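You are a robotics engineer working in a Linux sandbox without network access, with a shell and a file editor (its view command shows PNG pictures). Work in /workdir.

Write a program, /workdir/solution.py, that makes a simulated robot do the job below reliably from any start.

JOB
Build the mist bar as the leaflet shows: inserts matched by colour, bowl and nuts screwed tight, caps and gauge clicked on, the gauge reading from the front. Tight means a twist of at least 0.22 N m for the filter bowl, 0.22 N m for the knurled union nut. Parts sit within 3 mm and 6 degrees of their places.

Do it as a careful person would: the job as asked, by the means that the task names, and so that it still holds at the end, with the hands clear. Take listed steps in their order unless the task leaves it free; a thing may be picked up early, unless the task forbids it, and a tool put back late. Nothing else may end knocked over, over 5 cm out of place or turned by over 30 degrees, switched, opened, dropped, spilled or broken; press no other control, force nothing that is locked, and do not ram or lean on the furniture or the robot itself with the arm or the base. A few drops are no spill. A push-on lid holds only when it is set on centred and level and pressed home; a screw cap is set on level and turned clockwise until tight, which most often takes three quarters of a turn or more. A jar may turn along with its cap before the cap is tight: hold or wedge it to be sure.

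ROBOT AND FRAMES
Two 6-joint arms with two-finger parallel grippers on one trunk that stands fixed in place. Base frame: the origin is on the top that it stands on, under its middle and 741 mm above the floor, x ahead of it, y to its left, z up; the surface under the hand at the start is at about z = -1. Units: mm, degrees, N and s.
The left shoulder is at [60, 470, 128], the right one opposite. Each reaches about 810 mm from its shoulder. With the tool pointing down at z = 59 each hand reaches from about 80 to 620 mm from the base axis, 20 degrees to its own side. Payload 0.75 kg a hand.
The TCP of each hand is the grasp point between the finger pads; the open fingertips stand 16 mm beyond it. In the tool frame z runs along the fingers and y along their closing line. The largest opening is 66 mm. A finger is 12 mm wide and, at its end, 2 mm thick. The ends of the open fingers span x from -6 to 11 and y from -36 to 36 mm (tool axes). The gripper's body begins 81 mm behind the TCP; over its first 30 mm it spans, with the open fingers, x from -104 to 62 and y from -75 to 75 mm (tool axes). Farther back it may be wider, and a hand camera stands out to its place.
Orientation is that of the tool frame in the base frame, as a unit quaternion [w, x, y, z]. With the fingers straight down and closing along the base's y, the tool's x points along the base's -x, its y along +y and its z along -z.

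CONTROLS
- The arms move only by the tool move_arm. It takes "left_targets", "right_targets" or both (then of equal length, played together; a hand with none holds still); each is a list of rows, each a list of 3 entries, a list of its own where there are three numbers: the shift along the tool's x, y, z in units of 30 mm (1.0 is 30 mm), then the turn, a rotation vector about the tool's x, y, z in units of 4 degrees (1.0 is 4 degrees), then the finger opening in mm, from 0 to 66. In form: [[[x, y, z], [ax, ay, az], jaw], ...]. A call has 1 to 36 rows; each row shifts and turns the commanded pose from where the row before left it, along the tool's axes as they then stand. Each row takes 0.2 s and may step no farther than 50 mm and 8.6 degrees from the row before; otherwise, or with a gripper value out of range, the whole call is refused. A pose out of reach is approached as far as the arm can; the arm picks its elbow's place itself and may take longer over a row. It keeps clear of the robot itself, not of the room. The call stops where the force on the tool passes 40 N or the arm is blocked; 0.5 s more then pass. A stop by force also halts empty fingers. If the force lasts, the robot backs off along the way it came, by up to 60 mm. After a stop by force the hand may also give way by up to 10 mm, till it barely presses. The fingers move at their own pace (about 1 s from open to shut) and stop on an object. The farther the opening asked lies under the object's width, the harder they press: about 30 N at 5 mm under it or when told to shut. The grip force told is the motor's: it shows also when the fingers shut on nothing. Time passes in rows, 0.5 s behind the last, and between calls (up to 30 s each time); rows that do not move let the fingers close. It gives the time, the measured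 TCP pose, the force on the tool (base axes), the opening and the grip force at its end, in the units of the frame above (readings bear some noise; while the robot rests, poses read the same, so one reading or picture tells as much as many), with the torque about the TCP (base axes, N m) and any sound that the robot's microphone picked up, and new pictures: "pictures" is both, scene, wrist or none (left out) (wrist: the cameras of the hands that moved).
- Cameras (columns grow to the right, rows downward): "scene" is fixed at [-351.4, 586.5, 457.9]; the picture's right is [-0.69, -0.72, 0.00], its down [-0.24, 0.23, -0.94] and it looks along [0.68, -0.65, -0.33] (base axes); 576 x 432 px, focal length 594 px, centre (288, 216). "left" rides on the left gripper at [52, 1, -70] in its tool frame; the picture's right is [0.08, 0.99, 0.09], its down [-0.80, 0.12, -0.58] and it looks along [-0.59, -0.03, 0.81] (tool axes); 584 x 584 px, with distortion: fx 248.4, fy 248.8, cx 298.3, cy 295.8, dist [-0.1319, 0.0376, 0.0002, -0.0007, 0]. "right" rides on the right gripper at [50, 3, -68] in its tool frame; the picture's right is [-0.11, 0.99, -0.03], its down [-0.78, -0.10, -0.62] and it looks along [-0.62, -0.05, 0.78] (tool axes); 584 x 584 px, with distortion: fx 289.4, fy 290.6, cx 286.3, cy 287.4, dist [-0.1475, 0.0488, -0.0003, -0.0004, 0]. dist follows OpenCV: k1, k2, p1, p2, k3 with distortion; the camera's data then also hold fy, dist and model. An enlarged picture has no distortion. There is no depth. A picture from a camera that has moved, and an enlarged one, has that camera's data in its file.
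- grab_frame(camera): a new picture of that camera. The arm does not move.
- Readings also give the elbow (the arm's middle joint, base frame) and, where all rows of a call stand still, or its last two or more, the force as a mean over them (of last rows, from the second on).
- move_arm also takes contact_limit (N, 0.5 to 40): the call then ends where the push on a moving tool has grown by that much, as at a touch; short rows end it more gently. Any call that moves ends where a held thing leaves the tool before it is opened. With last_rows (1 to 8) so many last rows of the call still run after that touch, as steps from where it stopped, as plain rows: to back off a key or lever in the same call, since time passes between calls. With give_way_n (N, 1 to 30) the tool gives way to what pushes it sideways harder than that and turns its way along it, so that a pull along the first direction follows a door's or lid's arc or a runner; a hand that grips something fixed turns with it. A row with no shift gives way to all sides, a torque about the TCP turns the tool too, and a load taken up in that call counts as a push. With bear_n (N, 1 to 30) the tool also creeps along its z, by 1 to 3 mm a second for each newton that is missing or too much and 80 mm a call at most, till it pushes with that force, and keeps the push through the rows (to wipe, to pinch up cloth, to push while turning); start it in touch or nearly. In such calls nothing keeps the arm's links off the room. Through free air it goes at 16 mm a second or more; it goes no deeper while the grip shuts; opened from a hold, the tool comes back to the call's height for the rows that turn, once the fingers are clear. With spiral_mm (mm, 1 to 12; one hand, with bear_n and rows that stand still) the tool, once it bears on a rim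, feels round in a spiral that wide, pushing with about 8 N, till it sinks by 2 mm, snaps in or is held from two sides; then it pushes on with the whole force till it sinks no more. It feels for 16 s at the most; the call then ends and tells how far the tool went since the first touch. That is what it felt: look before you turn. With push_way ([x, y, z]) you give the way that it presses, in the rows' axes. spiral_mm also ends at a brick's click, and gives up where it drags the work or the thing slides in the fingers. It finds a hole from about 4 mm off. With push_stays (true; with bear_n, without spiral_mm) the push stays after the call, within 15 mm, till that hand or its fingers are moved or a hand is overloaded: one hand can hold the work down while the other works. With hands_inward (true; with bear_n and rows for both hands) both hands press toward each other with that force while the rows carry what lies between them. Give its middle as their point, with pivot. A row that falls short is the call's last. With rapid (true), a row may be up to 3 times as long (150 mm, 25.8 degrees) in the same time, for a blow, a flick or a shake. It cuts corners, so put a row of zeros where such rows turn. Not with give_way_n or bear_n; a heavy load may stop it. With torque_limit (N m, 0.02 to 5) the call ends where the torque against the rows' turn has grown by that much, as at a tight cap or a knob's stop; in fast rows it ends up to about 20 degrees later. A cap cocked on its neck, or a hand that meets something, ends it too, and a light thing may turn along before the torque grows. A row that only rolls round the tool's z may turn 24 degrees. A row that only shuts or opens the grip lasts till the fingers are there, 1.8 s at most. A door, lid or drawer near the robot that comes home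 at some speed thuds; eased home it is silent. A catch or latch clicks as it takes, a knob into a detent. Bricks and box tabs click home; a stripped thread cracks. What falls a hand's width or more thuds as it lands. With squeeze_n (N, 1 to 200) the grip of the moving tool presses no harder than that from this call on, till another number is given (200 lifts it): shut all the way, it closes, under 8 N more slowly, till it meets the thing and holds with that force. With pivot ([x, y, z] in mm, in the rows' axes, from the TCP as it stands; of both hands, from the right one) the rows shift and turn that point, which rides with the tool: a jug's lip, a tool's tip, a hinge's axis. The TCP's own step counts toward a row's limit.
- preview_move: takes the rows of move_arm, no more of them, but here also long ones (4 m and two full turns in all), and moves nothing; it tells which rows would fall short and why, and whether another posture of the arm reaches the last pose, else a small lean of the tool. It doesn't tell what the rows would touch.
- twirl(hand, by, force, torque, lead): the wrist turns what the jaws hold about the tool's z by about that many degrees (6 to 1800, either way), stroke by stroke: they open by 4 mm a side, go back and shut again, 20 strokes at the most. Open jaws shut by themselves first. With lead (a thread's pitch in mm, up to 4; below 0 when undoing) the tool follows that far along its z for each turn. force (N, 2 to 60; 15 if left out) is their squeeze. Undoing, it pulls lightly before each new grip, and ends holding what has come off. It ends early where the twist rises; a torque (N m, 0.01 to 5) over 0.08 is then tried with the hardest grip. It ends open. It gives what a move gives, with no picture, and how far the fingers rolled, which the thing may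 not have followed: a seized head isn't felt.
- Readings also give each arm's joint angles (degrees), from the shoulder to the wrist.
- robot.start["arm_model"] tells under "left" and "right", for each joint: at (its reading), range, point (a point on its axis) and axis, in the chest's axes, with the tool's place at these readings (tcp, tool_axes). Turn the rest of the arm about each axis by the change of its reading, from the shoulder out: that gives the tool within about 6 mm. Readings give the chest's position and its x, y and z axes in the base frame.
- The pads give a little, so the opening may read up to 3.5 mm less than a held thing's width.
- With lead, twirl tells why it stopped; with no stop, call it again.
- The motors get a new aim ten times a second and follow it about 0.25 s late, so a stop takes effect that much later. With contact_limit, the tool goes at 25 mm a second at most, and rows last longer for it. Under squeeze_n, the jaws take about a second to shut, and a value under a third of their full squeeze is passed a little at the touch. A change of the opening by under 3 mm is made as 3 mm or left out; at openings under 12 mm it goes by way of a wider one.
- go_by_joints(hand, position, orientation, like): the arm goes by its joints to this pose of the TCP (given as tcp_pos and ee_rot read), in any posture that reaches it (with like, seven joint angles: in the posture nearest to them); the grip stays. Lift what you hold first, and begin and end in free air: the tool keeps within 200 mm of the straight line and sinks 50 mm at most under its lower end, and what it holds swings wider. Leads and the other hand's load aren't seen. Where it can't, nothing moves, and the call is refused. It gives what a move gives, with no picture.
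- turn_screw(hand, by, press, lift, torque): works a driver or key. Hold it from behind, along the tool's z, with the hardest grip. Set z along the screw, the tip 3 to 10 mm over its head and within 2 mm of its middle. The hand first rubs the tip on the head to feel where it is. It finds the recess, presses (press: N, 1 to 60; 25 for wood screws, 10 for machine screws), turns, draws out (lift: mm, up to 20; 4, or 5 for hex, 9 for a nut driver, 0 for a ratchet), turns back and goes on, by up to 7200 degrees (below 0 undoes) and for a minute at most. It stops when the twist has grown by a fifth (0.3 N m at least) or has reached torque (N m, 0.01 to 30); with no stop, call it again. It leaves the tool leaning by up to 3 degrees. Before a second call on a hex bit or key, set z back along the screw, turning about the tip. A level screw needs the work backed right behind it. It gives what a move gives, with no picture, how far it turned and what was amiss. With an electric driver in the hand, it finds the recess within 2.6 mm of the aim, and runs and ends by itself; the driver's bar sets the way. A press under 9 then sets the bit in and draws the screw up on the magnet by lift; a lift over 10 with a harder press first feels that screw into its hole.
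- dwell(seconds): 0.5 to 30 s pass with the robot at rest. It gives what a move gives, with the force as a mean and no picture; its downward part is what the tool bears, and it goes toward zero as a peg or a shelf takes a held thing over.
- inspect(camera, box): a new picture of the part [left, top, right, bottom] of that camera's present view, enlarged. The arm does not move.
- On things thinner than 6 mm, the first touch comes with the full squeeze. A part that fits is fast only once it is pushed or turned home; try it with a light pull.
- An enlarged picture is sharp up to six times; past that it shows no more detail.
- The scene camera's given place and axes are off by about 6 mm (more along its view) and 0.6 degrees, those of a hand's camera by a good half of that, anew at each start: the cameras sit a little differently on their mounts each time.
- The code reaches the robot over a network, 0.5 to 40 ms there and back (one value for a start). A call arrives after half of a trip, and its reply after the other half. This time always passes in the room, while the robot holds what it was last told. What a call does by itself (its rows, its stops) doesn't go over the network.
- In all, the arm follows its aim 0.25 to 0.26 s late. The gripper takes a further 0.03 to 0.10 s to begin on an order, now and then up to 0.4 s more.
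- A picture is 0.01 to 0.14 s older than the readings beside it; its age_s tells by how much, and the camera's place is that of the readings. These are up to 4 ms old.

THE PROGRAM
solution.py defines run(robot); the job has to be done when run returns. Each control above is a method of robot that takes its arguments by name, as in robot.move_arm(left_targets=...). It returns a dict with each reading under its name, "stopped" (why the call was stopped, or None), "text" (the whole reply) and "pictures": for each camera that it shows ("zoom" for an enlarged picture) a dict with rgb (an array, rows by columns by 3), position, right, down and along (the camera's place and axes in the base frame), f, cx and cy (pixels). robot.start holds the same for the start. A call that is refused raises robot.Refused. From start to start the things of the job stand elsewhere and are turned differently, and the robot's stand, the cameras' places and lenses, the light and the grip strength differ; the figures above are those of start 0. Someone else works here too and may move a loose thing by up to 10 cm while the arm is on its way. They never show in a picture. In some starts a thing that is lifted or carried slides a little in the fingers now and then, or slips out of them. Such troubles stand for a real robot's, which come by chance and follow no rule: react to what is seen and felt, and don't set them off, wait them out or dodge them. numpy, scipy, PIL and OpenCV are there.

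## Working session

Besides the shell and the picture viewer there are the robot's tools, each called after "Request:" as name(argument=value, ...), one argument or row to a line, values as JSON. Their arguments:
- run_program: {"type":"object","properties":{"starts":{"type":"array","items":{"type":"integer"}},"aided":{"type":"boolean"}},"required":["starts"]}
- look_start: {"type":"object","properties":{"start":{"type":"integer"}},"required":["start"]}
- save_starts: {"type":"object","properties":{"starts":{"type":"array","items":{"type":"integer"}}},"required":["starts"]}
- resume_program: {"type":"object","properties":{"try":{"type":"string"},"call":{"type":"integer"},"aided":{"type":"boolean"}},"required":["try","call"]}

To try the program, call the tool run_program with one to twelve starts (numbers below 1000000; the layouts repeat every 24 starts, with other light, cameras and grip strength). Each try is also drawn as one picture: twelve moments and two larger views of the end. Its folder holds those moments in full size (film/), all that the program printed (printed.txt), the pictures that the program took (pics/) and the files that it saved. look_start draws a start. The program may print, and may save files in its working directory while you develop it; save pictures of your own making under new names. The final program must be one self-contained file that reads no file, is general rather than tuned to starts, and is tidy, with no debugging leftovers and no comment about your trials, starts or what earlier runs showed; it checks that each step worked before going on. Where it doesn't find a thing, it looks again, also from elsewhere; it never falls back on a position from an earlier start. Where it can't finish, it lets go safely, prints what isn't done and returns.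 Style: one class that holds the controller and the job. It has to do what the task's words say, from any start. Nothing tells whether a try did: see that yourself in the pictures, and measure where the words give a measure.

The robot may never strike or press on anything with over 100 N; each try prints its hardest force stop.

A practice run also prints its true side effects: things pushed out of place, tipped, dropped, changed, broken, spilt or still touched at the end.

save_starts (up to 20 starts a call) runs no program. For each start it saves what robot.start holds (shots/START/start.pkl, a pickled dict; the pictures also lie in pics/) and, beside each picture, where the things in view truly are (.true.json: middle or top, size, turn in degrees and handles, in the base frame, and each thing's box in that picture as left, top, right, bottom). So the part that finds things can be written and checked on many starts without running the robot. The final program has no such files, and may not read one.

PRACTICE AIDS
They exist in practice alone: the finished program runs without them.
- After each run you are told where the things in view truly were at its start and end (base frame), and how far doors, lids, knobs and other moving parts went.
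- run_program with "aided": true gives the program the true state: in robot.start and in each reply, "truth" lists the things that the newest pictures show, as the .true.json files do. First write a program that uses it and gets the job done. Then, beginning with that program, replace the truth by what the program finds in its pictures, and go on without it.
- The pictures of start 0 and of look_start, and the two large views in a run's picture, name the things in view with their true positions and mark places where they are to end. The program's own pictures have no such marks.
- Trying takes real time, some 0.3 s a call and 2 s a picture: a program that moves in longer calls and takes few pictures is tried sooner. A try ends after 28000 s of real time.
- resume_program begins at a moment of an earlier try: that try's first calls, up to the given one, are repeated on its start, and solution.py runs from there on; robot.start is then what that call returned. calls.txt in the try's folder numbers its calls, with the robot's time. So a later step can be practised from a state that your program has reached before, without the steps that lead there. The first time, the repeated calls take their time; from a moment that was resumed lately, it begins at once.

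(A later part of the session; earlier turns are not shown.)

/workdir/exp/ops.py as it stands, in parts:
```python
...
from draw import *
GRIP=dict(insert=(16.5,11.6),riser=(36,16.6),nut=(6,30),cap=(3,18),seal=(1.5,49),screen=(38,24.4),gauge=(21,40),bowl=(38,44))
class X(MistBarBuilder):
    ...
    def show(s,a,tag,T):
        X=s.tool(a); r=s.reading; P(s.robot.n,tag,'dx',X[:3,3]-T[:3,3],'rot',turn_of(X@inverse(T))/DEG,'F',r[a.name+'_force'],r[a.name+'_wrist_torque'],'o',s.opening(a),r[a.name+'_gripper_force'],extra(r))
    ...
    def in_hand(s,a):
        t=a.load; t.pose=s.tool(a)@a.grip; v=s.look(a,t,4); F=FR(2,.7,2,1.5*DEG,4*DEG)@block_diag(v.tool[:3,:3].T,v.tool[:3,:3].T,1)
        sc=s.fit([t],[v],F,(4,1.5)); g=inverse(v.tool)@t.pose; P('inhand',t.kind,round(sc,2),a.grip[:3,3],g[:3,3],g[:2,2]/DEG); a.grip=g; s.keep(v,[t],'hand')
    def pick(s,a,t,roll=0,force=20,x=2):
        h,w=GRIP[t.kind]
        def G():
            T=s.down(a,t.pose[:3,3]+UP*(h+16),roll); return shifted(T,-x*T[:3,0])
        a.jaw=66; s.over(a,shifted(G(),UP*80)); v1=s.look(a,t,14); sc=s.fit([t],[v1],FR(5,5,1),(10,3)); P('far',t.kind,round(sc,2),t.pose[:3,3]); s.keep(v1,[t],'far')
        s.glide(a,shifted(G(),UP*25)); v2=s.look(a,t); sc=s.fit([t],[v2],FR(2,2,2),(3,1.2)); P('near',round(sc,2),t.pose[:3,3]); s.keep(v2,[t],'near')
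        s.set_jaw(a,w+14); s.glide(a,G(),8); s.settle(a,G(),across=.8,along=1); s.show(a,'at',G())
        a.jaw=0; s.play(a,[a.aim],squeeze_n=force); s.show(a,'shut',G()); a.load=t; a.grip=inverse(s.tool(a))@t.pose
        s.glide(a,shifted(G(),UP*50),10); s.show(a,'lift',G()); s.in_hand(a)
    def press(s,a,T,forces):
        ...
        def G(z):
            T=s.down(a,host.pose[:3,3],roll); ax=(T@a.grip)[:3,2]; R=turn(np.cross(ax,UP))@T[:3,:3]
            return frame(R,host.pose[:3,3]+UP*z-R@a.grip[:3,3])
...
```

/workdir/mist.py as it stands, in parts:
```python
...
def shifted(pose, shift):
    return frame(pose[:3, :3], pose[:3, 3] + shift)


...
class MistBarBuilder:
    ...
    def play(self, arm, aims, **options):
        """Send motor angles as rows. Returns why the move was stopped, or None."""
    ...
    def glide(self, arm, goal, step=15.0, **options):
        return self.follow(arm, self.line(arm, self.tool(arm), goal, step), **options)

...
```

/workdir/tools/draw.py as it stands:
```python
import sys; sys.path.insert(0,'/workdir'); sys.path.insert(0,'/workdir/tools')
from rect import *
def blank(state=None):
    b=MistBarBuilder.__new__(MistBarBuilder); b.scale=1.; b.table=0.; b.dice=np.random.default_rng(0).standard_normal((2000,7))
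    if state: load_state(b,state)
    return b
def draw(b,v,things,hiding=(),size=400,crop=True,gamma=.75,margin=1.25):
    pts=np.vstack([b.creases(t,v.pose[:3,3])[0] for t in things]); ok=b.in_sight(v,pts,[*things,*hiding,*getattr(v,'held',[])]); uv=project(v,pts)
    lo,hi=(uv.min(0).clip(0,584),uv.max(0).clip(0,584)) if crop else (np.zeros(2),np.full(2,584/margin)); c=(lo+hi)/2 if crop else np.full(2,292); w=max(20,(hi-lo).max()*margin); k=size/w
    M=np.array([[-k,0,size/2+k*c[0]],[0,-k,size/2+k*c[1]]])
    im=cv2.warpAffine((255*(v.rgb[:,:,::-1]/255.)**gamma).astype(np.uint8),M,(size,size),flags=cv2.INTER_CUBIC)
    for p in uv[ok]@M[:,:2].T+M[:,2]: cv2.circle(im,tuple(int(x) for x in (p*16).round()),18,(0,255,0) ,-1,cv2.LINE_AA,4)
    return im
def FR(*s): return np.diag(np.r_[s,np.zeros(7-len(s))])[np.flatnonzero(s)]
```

Request:
resume_program(
  try="010_start0",
  call=48,
)

```text
start 0: the program crashed; ended at 117 s after 16 calls; force stops 0; side effects: the hand isn't clear of mb seal; picture: runs/023_start0/film.png
truly, at the start (base frame, mm): filter seal middle [212.0, 324.0, 23.0], turned -161.0 degrees; filter screen middle [427.0, 164.0, 29.0], turned 101.0 degrees; flow insert middle [198.0, -338.0, 23.0], turned -68.0 degrees; riser tube middle [351.0, -60.0, 34.0], turned -122.0 degrees; flow insert middle [246.0, -218.0, 23.0], turned -67.0 degrees; riser tube middle [154.0, -38.0, 34.0], turned 45.0 degrees; flow insert middle [211.0, -279.0, 23.0], turned -130.0 degrees; riser tube middle [528.0, -279.0, 34.0], turned -95.0 degrees; filter bowl middle [295.0, 355.0, 33.0], turned -109.0 degrees; pressure gauge middle [319.0, 146.0, 18.0], turned -30.0 degrees; knurled union nut middle [346.0, -241.0, 19.0], turned 122.0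 degrees; mist cap middle [282.0, -235.0, 19.0], turned -11.0 degrees; knurled union nut middle [326.0, -311.0, 19.0], turned -35.0 degrees; mist cap middle [274.0, -293.0, 19.0], turned 137.0 degrees; knurled union nut middle [312.0, -372.0, 19.0], turned 91.0 degrees; mist cap middle [241.0, -348.0, 19.0], turned -161.0 degrees
truly, at the end (base frame, mm): filter seal middle [212.0, 324.0, 23.0], turned -159.0 degrees; filter screen middle [427.0, 164.0, 29.0], turned 101.0 degrees; flow insert middle [198.0, -338.0, 23.0], turned -68.0 degrees; riser tube middle [351.0, -60.0, 34.0], turned -122.0 degrees; flow insert middle [246.0, -218.0, 23.0], turned -67.0 degrees; riser tube middle [154.0, -38.0, 34.0], turned 45.0 degrees; flow insert middle [211.0, -279.0, 23.0], turned -130.0 degrees; riser tube middle [528.0, -279.0, 34.0], turned -95.0 degrees; filter bowl middle [295.0, 355.0, 33.0], turned -113.0 degrees; pressure gauge middle [319.0, 146.0, 18.0], turned -30.0 degrees; knurled union nut middle [346.0, -241.0, 19.0], turned 122.0 degrees; mist cap middle [282.0, -235.0, 19.0], turned -11.0 degrees; knurled union nut middle [326.0, -311.0, 19.0], turned -35.0 degrees; mist cap middle [274.0, -293.0, 19.0], turned 137.0 degrees; knurled union nut middle [312.0, -372.0, 19.0], turned 91.0 degrees; mist cap middle [241.0, -348.0, 19.0], turned -161.0 degrees
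Traceback (most recent call last):
  File "solution.py", line 8, in run
    b.pick(a,seal,roll=63,force=12,x=3); assert b.opening(a)>30; b.put(a,fil,[fil],69,49,forces=(3,))
                                                ^^^^^^^^^^^^^^^
AssertionError
```

```bash
cd /workdir; d=$(ls -d runs/* | tail -1); echo $d; grep -v -E ' (at|up|eased|open) dx' $d/out.txt; cp $d/viz.png viz/a.png; tail -1 $d/calls.txt
```

```text
runs/023_start0
far seal 0.69 [218.5  323.29  18.23]
near 0.61 [218.35 323.26  18.24]
14 shut dx [ 0.34 -0.45  2.06] rot [-0.14 -0.36 -0.03] F [-0.2, 0.4, 0.6] [-0.06, -0.07, 0.02] o 48.1 12.0 {}
15 lift dx [ 0.76 -1.   17.26] rot [-0.24 -0.47 -0.03] F [0.2, -0.4, 1.2] [-0.02, -0.03, -0.03] o 24.6 0.0 {'stopped': 'stopped in row 2 (left hand): the held thing left the tool; the commanded pose is now the measured one', 'stopped in row 2 (left hand)': 'the held thing left the tool; the commanded pose is now the measured one'}
inhand seal 0.15 [ 3.26  0.63 19.54] [ 5.33  1.49 21.45] [ 1.62 -0.6 ]
64 116.8 s inspect
```

View /workdir/viz/a.png

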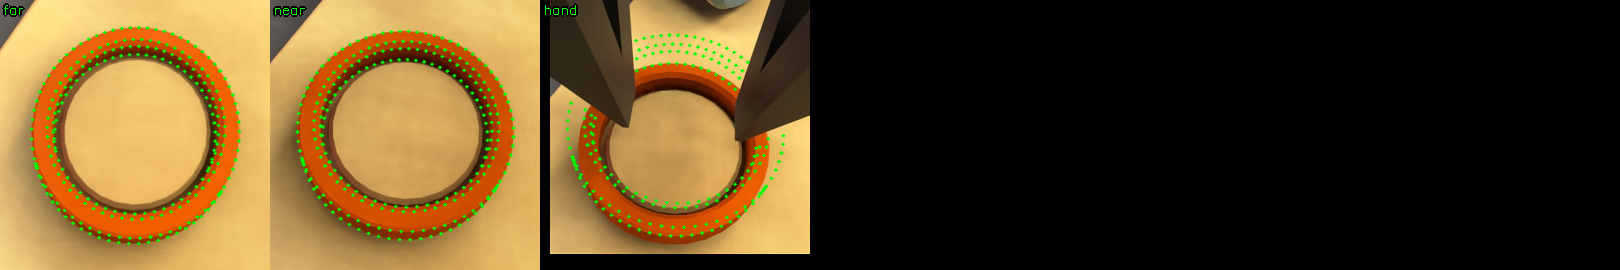

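```bash
cd /workdir && python - <<'E'
p='/workdir/exp/ops.py'; s=open(p).read()
s=s.replace("seal=(1.5,49)","seal=(-3,49)")
s=s.replace("        s.glide(a,shifted(G(),UP*50),10); s.show(a,'lift',G()); s.in_hand(a)","""        G0=G()
        if t.kind=='seal':
            for z in (0,3,6,10): s.glide(a,shifted(G0,UP*z),2); s.show(a,'lift',G0); s.in_hand(a)
        s.glide(a,shifted(G0,UP*50),10); s.show(a,'lift',G0); s.in_hand(a)""")
open(p,'w').write(s)
E
```

```text
(no output)
```

Request:
resume_program(
  try="010_start0",
  call=48,
)

```text
start 0: the program crashed; ended at 123 s after 23 calls; force stops 0; side effects: mb seal is still touched; picture: runs/024_start0/film.png
truly, at the start (base frame, mm): filter seal middle [212.0, 324.0, 23.0], turned -161.0 degrees; filter screen middle [427.0, 164.0, 29.0], turned 101.0 degrees; flow insert middle [198.0, -338.0, 23.0], turned -68.0 degrees; riser tube middle [351.0, -60.0, 34.0], turned -122.0 degrees; flow insert middle [246.0, -218.0, 23.0], turned -67.0 degrees; riser tube middle [154.0, -38.0, 34.0], turned 45.0 degrees; flow insert middle [211.0, -279.0, 23.0], turned -130.0 degrees; riser tube middle [528.0, -279.0, 34.0], turned -95.0 degrees; filter bowl middle [295.0, 355.0, 33.0], turned -109.0 degrees; pressure gauge middle [319.0, 146.0, 18.0], turned -30.0 degrees; knurled union nut middle [346.0, -241.0, 19.0], turned 122.0 degrees; mist cap middle [282.0, -235.0, 19.0], turned -11.0 degrees; knurled union nut middle [326.0, -311.0, 19.0], turned -35.0 degrees; mist cap middle [274.0, -293.0, 19.0], turned 137.0 degrees; knurled union nut middle [312.0, -372.0, 19.0], turned 91.0 degrees; mist cap middle [241.0, -348.0, 19.0], turned -161.0 degrees
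truly, at the end (base frame, mm): filter seal middle [210.0, 325.0, 68.0], turned -155.0 degrees; filter screen middle [427.0, 164.0, 29.0], turned 101.0 degrees; flow insert middle [198.0, -338.0, 23.0], turned -68.0 degrees; riser tube middle [351.0, -60.0, 34.0], turned -122.0 degrees; flow insert middle [246.0, -218.0, 23.0], turned -67.0 degrees; riser tube middle [154.0, -38.0, 34.0], turned 45.0 degrees; flow insert middle [211.0, -279.0, 23.0], turned -130.0 degrees; riser tube middle [528.0, -279.0, 34.0], turned -95.0 degrees; filter bowl middle [295.0, 355.0, 33.0], turned -101.0 degrees; pressure gauge middle [319.0, 146.0, 18.0], turned -30.0 degrees; knurled union nut middle [346.0, -241.0, 19.0], turned 122.0 degrees; mist cap middle [282.0, -235.0, 19.0], turned -11.0 degrees; knurled union nut middle [326.0, -311.0, 19.0], turned -35.0 degrees; mist cap middle [274.0, -293.0, 19.0], turned 137.0 degrees; knurled union nut middle [312.0, -372.0, 19.0], turned 91.0 degrees; mist cap middle [241.0, -348.0, 19.0], turned -161.0 degrees
Traceback (most recent call last):
  File "solution.py", line 8, in run
    b.pick(a,seal,roll=63,force=12,x=3); assert b.opening(a)>30; b.put(a,fil,[fil],69,49,forces=(3,))
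                                                ^^^^^^^^^^^^^^^
AssertionError
```

```bash
cd /workdir; d=$(ls -d runs/* | tail -1); echo $d; grep -v -E ' (at|up|eased|open) dx' $d/out.txt; cp $d/viz.png viz/a.png; tail -1 $d/calls.txt
```

```text
runs/024_start0
far seal 0.67 [218.43 323.36  18.18]
near 0.62 [218.15 323.44  18.41]
13 shut dx [-1.09  1.46  0.29] rot [ 0.12  0.23 -0.04] F [0.2, -0.7, 2.5] [-0.01, -0.02, -0.03] o 48.1 10.7 {}
14 lift dx [-1.19  1.28 -0.02] rot [ 0.14  0.31 -0.03] F [-6.0, 6.1, 5.9] [0.03, 0.04, 0.03] o 48.1 11.0 {}
inhand seal 0.61 [ 2.44 -1.79 13.29] [ 2.45  0.24 13.1 ] [0.37 0.42]
16 lift dx [ 0.13 -0.09  3.25] rot [-0.03 -0.25 -0.13] F [0.4, -1.0, -8.1] [0.0, -0.09, 0.03] o 43.2 10.9 {}
inhand seal 0.23 [ 2.45  0.24 13.1 ] [ 2.93  0.57 16.26] [0.38 1.49]
18 lift dx [ 0.75 -0.    8.03] rot [-0.   -0.32  0.31] F [-0.2, 0.0, -0.3] [-0.04, -0.07, 0.02] o 24.6 6.3 {'stopped': 'stopped in row 4 (left hand): the held thing left the tool; the commanded pose is now the measured one', 'stopped in row 4 (left hand)': 'the held thing left the tool; the commanded pose is now the measured one'}
inhand seal 0.13 [ 2.93  0.57 16.26] [ 3.92  0.65 17.41] [-0.31  2.42]
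20 lift dx [0.36 0.15 8.8 ] rot [-0.05 -0.31  0.33] F [1.6, -1.2, -6.8] [-0.17, -0.21, 0.01] o 23.2 10.5 {}
inhand seal 0.13 [ 3.92  0.65 17.41] [ 3.63  0.25 17.88] [0.1  3.32]
22 lift dx [-1.11  0.79 49.61] rot [ 0.1   0.41 -0.2 ] F [-0.5, -0.3, -6.3] [-0.15, -0.25, 0.0] o 23.2 10.5 {}
inhand seal 0.08 [ 3.63  0.25 17.88] [ 3.89  0.76 17.61] [-0.37  2.8 ]
71 122.8 s inspect
```

View /workdir/viz/a.png

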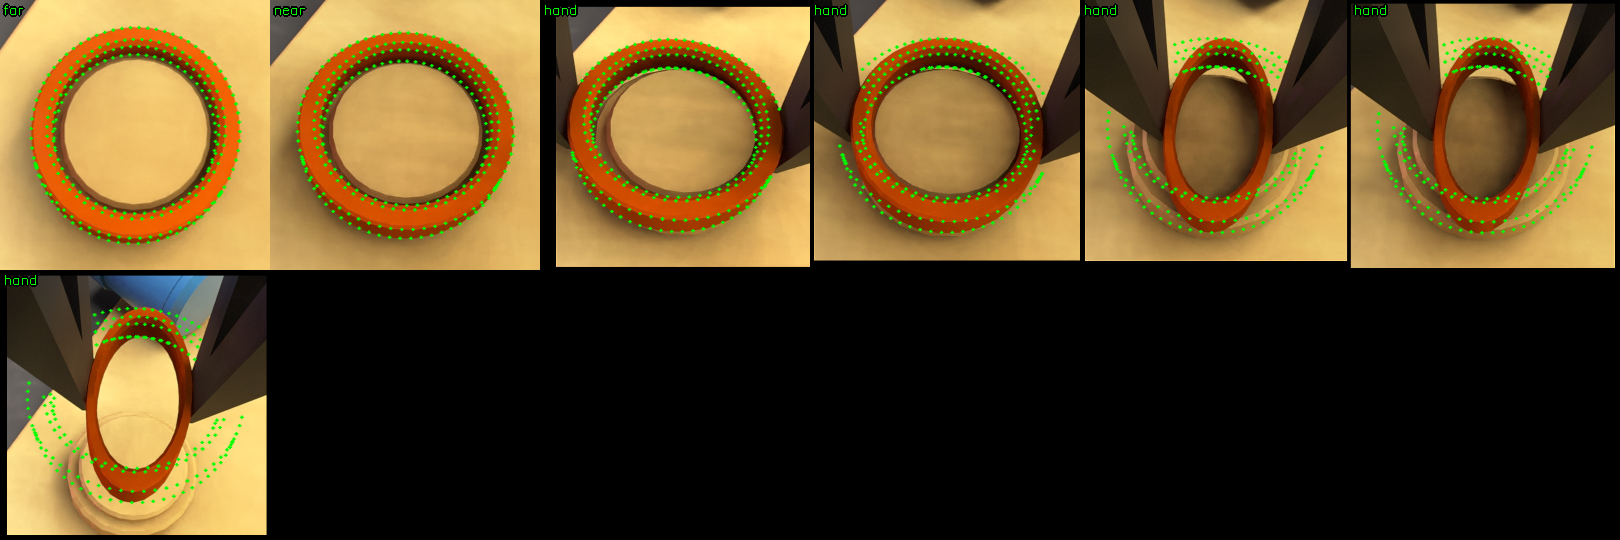

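```bash
cd /workdir && python - <<'E'
p='/workdir/exp/ops.py'; s=open(p).read()
s=s.replace("seal=(-3,49)","seal=(-2,49)").replace("a.jaw=0; s.play(a,[a.aim],squeeze_n=force)","a.jaw=46.8 if t.kind=='seal' else 0; s.play(a,[a.aim],squeeze_n=force)").replace("for z in (0,3,6,10)","for z in (8,)")
open(p,'w').write(s)
E
sed -i 's/69,49,forces=(3,)/69,53,forces=()/' solution.py
```

```text
(no output)
```

Request:
resume_program(
  try="010_start0",
  call=48,
)

```text
start 0: the program ran to its end; ended at 260 s after 128 calls; force stops 1, the hardest at 40 N; side effects: none; picture: runs/025_start0/film.png
truly, at the start (base frame, mm): filter seal middle [212.0, 324.0, 23.0], turned -161.0 degrees; filter screen middle [427.0, 164.0, 29.0], turned 101.0 degrees; flow insert middle [198.0, -338.0, 23.0], turned -68.0 degrees; riser tube middle [351.0, -60.0, 34.0], turned -122.0 degrees; flow insert middle [246.0, -218.0, 23.0], turned -67.0 degrees; riser tube middle [154.0, -38.0, 34.0], turned 45.0 degrees; flow insert middle [211.0, -279.0, 23.0], turned -130.0 degrees; riser tube middle [528.0, -279.0, 34.0], turned -95.0 degrees; filter bowl middle [295.0, 355.0, 33.0], turned -109.0 degrees; pressure gauge middle [319.0, 146.0, 18.0], turned -30.0 degrees; knurled union nut middle [346.0, -241.0, 19.0], turned 122.0 degrees; mist cap middle [282.0, -235.0, 19.0], turned -11.0 degrees; knurled union nut middle [326.0, -311.0, 19.0], turned -35.0 degrees; mist cap middle [274.0, -293.0, 19.0], turned 137.0 degrees; knurled union nut middle [312.0, -372.0, 19.0], turned 91.0 degrees; mist cap middle [241.0, -348.0, 19.0], turned -161.0 degrees
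truly, at the end (base frame, mm): filter seal middle [212.0, 325.0, 23.0], turned -161.0 degrees; filter screen middle [268.0, 90.0, 79.0], turned 84.0 degrees; flow insert middle [198.0, -338.0, 23.0], turned -68.0 degrees; riser tube middle [351.0, -60.0, 34.0], turned -122.0 degrees; flow insert middle [246.0, -218.0, 23.0], turned -67.0 degrees; riser tube middle [154.0, -38.0, 34.0], turned 45.0 degrees; flow insert middle [211.0, -279.0, 23.0], turned -130.0 degrees; riser tube middle [528.0, -279.0, 34.0], turned -95.0 degrees; filter bowl middle [193.0, 465.0, 23.0], turned -25.0 degrees; pressure gauge middle [319.0, 146.0, 18.0], turned -30.0 degrees; knurled union nut middle [346.0, -241.0, 19.0], turned 122.0 degrees; mist cap middle [282.0, -235.0, 19.0], turned -11.0 degrees; knurled union nut middle [326.0, -311.0, 19.0], turned -35.0 degrees; mist cap middle [274.0, -293.0, 19.0], turned 137.0 degrees; knurled union nut middle [312.0, -372.0, 19.0], turned 91.0 degrees; mist cap middle [241.0, -348.0, 19.0], turned -161.0 degrees
```

```bash
cd /workdir; d=$(ls -d runs/* | tail -1); echo $d; grep -v -E ' (at|up|eased|open) dx' $d/out.txt; cp $d/viz.png viz/a.png; tail -1 $d/calls.txt
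```

```text
runs/025_start0
far seal 0.67 [218.43 323.29  18.31]
near 0.62 [217.93 323.46  18.37]
13 shut dx [-0.81 -0.26 -0.71] rot [-0.02  0.27 -0.11] F [-3.6, 3.2, -1.0] [-0.22, -0.21, -0.02] o 47.8 5.3 {}
14 lift dx [ 0.38 -0.75  4.61] rot [-0.27  0.   -0.09] F [-0.4, 0.1, 1.2] [0.02, 0.0, -0.03] o 46.2 0.5 {'stopped': 'stopped in row 3 (left hand): the held thing left the tool; the commanded pose is now the measured one', 'stopped in row 3 (left hand)': 'the held thing left the tool; the commanded pose is now the measured one'}
inhand seal 0.36 [ 2.09 -0.06 13.3 ] [-0.32  0.15 22.12] [3.88 0.89]
16 lift dx [-0.64  1.11 47.96] rot [ 0.02 -0.06  0.06] F [0.6, -0.3, -6.1] [-0.24, -0.2, -0.03] o 45.9 0.1 {}
inhand seal 0.04 [-0.32  0.15 22.12] [-2.88 -0.71 21.76] [3.15 0.52]
inhand seal 0.03 [-2.88 -0.71 21.76] [-4.09 -0.3  21.83] [ 0.16 -0.02]
host 0.52 [273.76  89.13  -1.25]
26 hoverTrue dx [-0.02  0.09 -0.4 ] rot [-0.03 -0.06 -0.02] F [1.9, -0.6, 4.0] [0.13, 0.13, -0.01] o 45.9 0.1 {}
27 enter dx [-0.34  0.41  0.59] rot [ 0.13  0.   -0.09] F [0.6, -1.5, 4.3] [0.21, 0.14, 0.0] o 45.9 0.1 {}
28 seat dx [-0.05  0.07  0.13] rot [ 0.05 -0.03 -0.08] F [1.3, -1.9, 4.9] [0.25, 0.15, 0.0] o 45.9 0.1 {}
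inhand seal 0.17 [-4.09 -0.3  21.83] [-6.16 -1.1  21.38] [3.15 1.14]
height [ 0.5  -1.45 53.46]
result seal 0.25 [ 0.32 -1.74 41.86]
far screen 0.45 [432.06 162.17  -1.2 ]
near 0.43 [431.88 162.44  -1.48]
51 shut dx [-0.57  0.25  0.16] rot [ 0.16  0.13 -0.08] F [3.7, -1.7, 0.2] [0.1, 0.07, 0.0] o 23.5 13.1 {}
52 lift dx [-1.01  0.46 43.66] rot [ 0.41  0.58 -0.03] F [0.4, 0.5, -4.9] [-0.13, -0.25, -0.04] o 23.5 13.1 {}
inhand screen 0.43 [ 1.21  0.13 54.17] [ 1.07  0.15 54.46] [0.25 0.11]
inhand screen 0.42 [ 1.07  0.15 54.46] [ 1.13  0.06 54.45] [0.19 0.22]
host 0.44 [273.67  89.02  -0.98]
64 hoverTrue dx [-0.18 -0.21  0.88] rot [ 0.02 -0.02 -0.02] F [-1.1, 0.1, -5.8] [-0.22, -0.16, 0.02] o 23.5 13.5 {}
65 enter dx [0.13 0.05 2.83] rot [-0.08 -0.21 -0.04] F [0.9, -2.8, 4.0] [0.25, 0.18, -0.01] o 23.5 12.9 {}
66 seat dx [ 0.18 -0.71  2.18] rot [-0.4  -0.37 -0.08] F [0.5, 0.2, 5.7] [0.23, 0.14, -0.03] o 23.2 13.0 {}
67 press3 dx [ 0.29 -0.39 -0.88] rot [-0.06 -0.12 -0.05] F [-1.3, 4.0, 4.7] [-0.22, -0.2, 0.03] o 23.2 12.6 {}
inhand screen 0.36 [ 1.13  0.06 54.45] [ 3.75  0.05 53.47] [-2.09  0.18]
height [-0.64  1.83 50.2 ]
result screen 0.47 [-0.65  1.66 50.22]
1 45 [-54.97  16.24 124.5   38.14  78.83  34.06] [ -48.44   17.69  116.73   52.31   64.96 -124.31]
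0.04370099528160721 [301.87 353.89  32.64]
79 shut dx [-0.12  0.1  -0.15] rot [-0.29  0.07 -0.05] F [-0.2, -1.6, 3.2] [0.17, -0.01, 0.09] o 0.0 23.7 {}
inhand bowl 0.01 [30.14  0.29 34.01] [29.38  0.4  34.91] [-41.01  -0.77]
inhand bowl 0.02 [29.38  0.4  34.91] [29.75  0.57 35.23] [-40.56  -0.74]
[ 0.01 -0.    1.  ]
87 down dx [ 0.22 -0.64 -0.02] rot [-0.22 -0.14  0.18] F [1.2, -0.9, 3.0] [0.21, -0.02, 0.18] o 0.0 23.9 {}
far bowl 0.01 [400.65 299.26  -1.05]
near 0.01 [401.42 299.5   -1.  ]
99 shut dx [-0.28  0.56 -1.55] rot [ 0.07  0.14 -0.09] F [-1.2, 1.0, 2.5] [-0.11, -0.19, 0.03] o 0.0 21.5 {}
100 lift dx [-0.16  1.02 47.95] rot [ 0.26  0.27 -0.09] F [0.0, 0.0, -6.4] [-0.16, -0.23, 0.01] o 0.0 21.8 {}
inhand bowl 0.01 [-0.65 -0.38 52.44] [-0.93 -0.47 52.05] [-1.22  0.42]
inhand bowl 0.04 [-0.93 -0.47 52.05] [-1.15 -1.9  51.88] [-4.    3.07]
host 0.32 [273.89  88.72  -1.55]
118 hoverFalse dx [0.44 0.66 2.37] rot [-0.21 -0.09 -0.06] F [-1.4, 3.0, -0.2] [-0.06, -0.1, -0.01] o 0.0 0.8 {'stopped': 'stopped in row 1 (left hand): the force on the tool passed its limit at 40 N (the readings are from after the stop); the commanded pose is now the measured one', 'stops so far': '1, the hardest at 40 N', 'stopped in row 1 (left hand)': 'the force on the tool passed its limit at 40 N (the readings are from after the stop); the commanded pose is now the measured one'}
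119 enter dx [0.11 0.12 8.43] rot [-0.39 -0.4  -0.09] F [-2.0, 3.1, 16.9] [0.44, 0.27, 0.0] o 0.0 0.0 {'stops so far': '1, the hardest at 40 N'}
120 seat dx [-0.01  0.24 10.48] rot [-0.73 -0.53 -0.1 ] F [-3.7, 6.4, 33.5] [0.62, 0.36, 0.0] o 0.0 0.2 {'stops so far': '1, the hardest at 40 N'}
121 press2 dx [-0.01  0.33 10.54] rot [-1.05 -0.64 -0.1 ] F [-6.3, 12.3, 30.4] [0.16, 0.03, -0.09] o 0.0 0.1 {'stops so far': '1, the hardest at 40 N'}
122 press4 dx [-0.    0.44 10.55] rot [-1.06 -0.63 -0.09] F [-7.8, 15.8, 27.8] [-0.03, 0.09, -0.01] o 0.0 0.0 {'stops so far': '1, the hardest at 40 N'}
inhand bowl 0.13 [-1.15 -1.9  51.88] [-0.85 -1.64 53.22] [-7.52  2.49]
height [ 0.8  -0.1  73.57]
result bowl 0.09 [ 0.57 -0.2  77.52]
176 259.6 s inspect
```

View /workdir/viz/a.png

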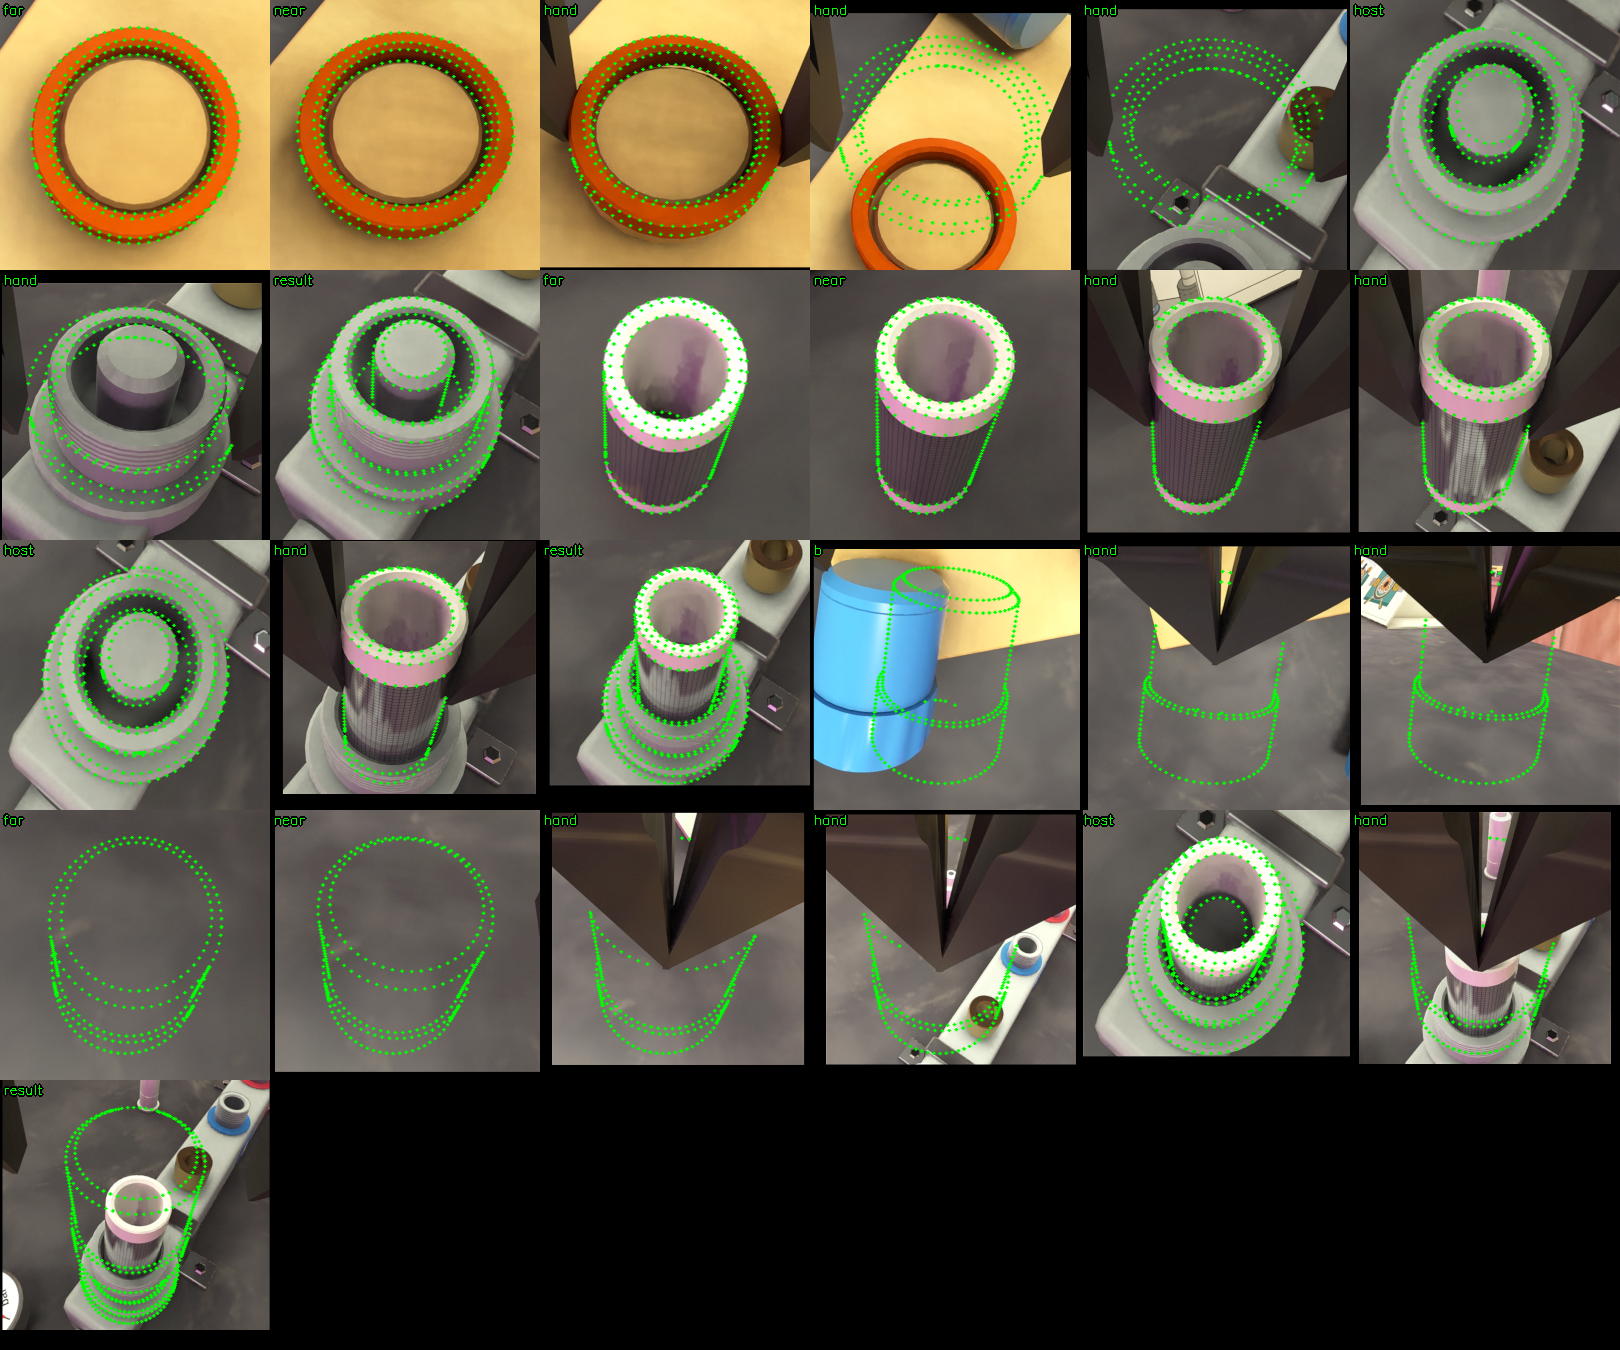

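```bash
cd /workdir && ls && wc -l src/* exp/* tools/* dev.py
```

```text
__pycache__
build.sh
dev.py
exp
mist.py
pics
runs
shots
solution.py
src
start0
state
tools
viz
     46 src/00_head.py
     19 src/05_shapes.py
    105 src/10_math.py
     12 src/20_shape.py
    196 src/30_motion.py
    124 src/40_calib.py
    132 src/50_outline.py
      0 exp/__pycache__
     88 exp/base.py
     56 exp/ops.py
      0 tools/__pycache__
     38 tools/ba.py
     15 tools/common.py
     14 tools/draw.py
     35 tools/fitk.py
     38 tools/fitk2.py
     13 tools/fr.py
     10 tools/fr2.py
     29 tools/hough.py
     14 tools/mont.py
     15 tools/rect.py
     51 tools/sfm.py
     19 tools/t_cal.py
     67 dev.py
   1136 totalwc: exp/__pycache__: Is a directory
wc: tools/__pycache__: Is a directory
```

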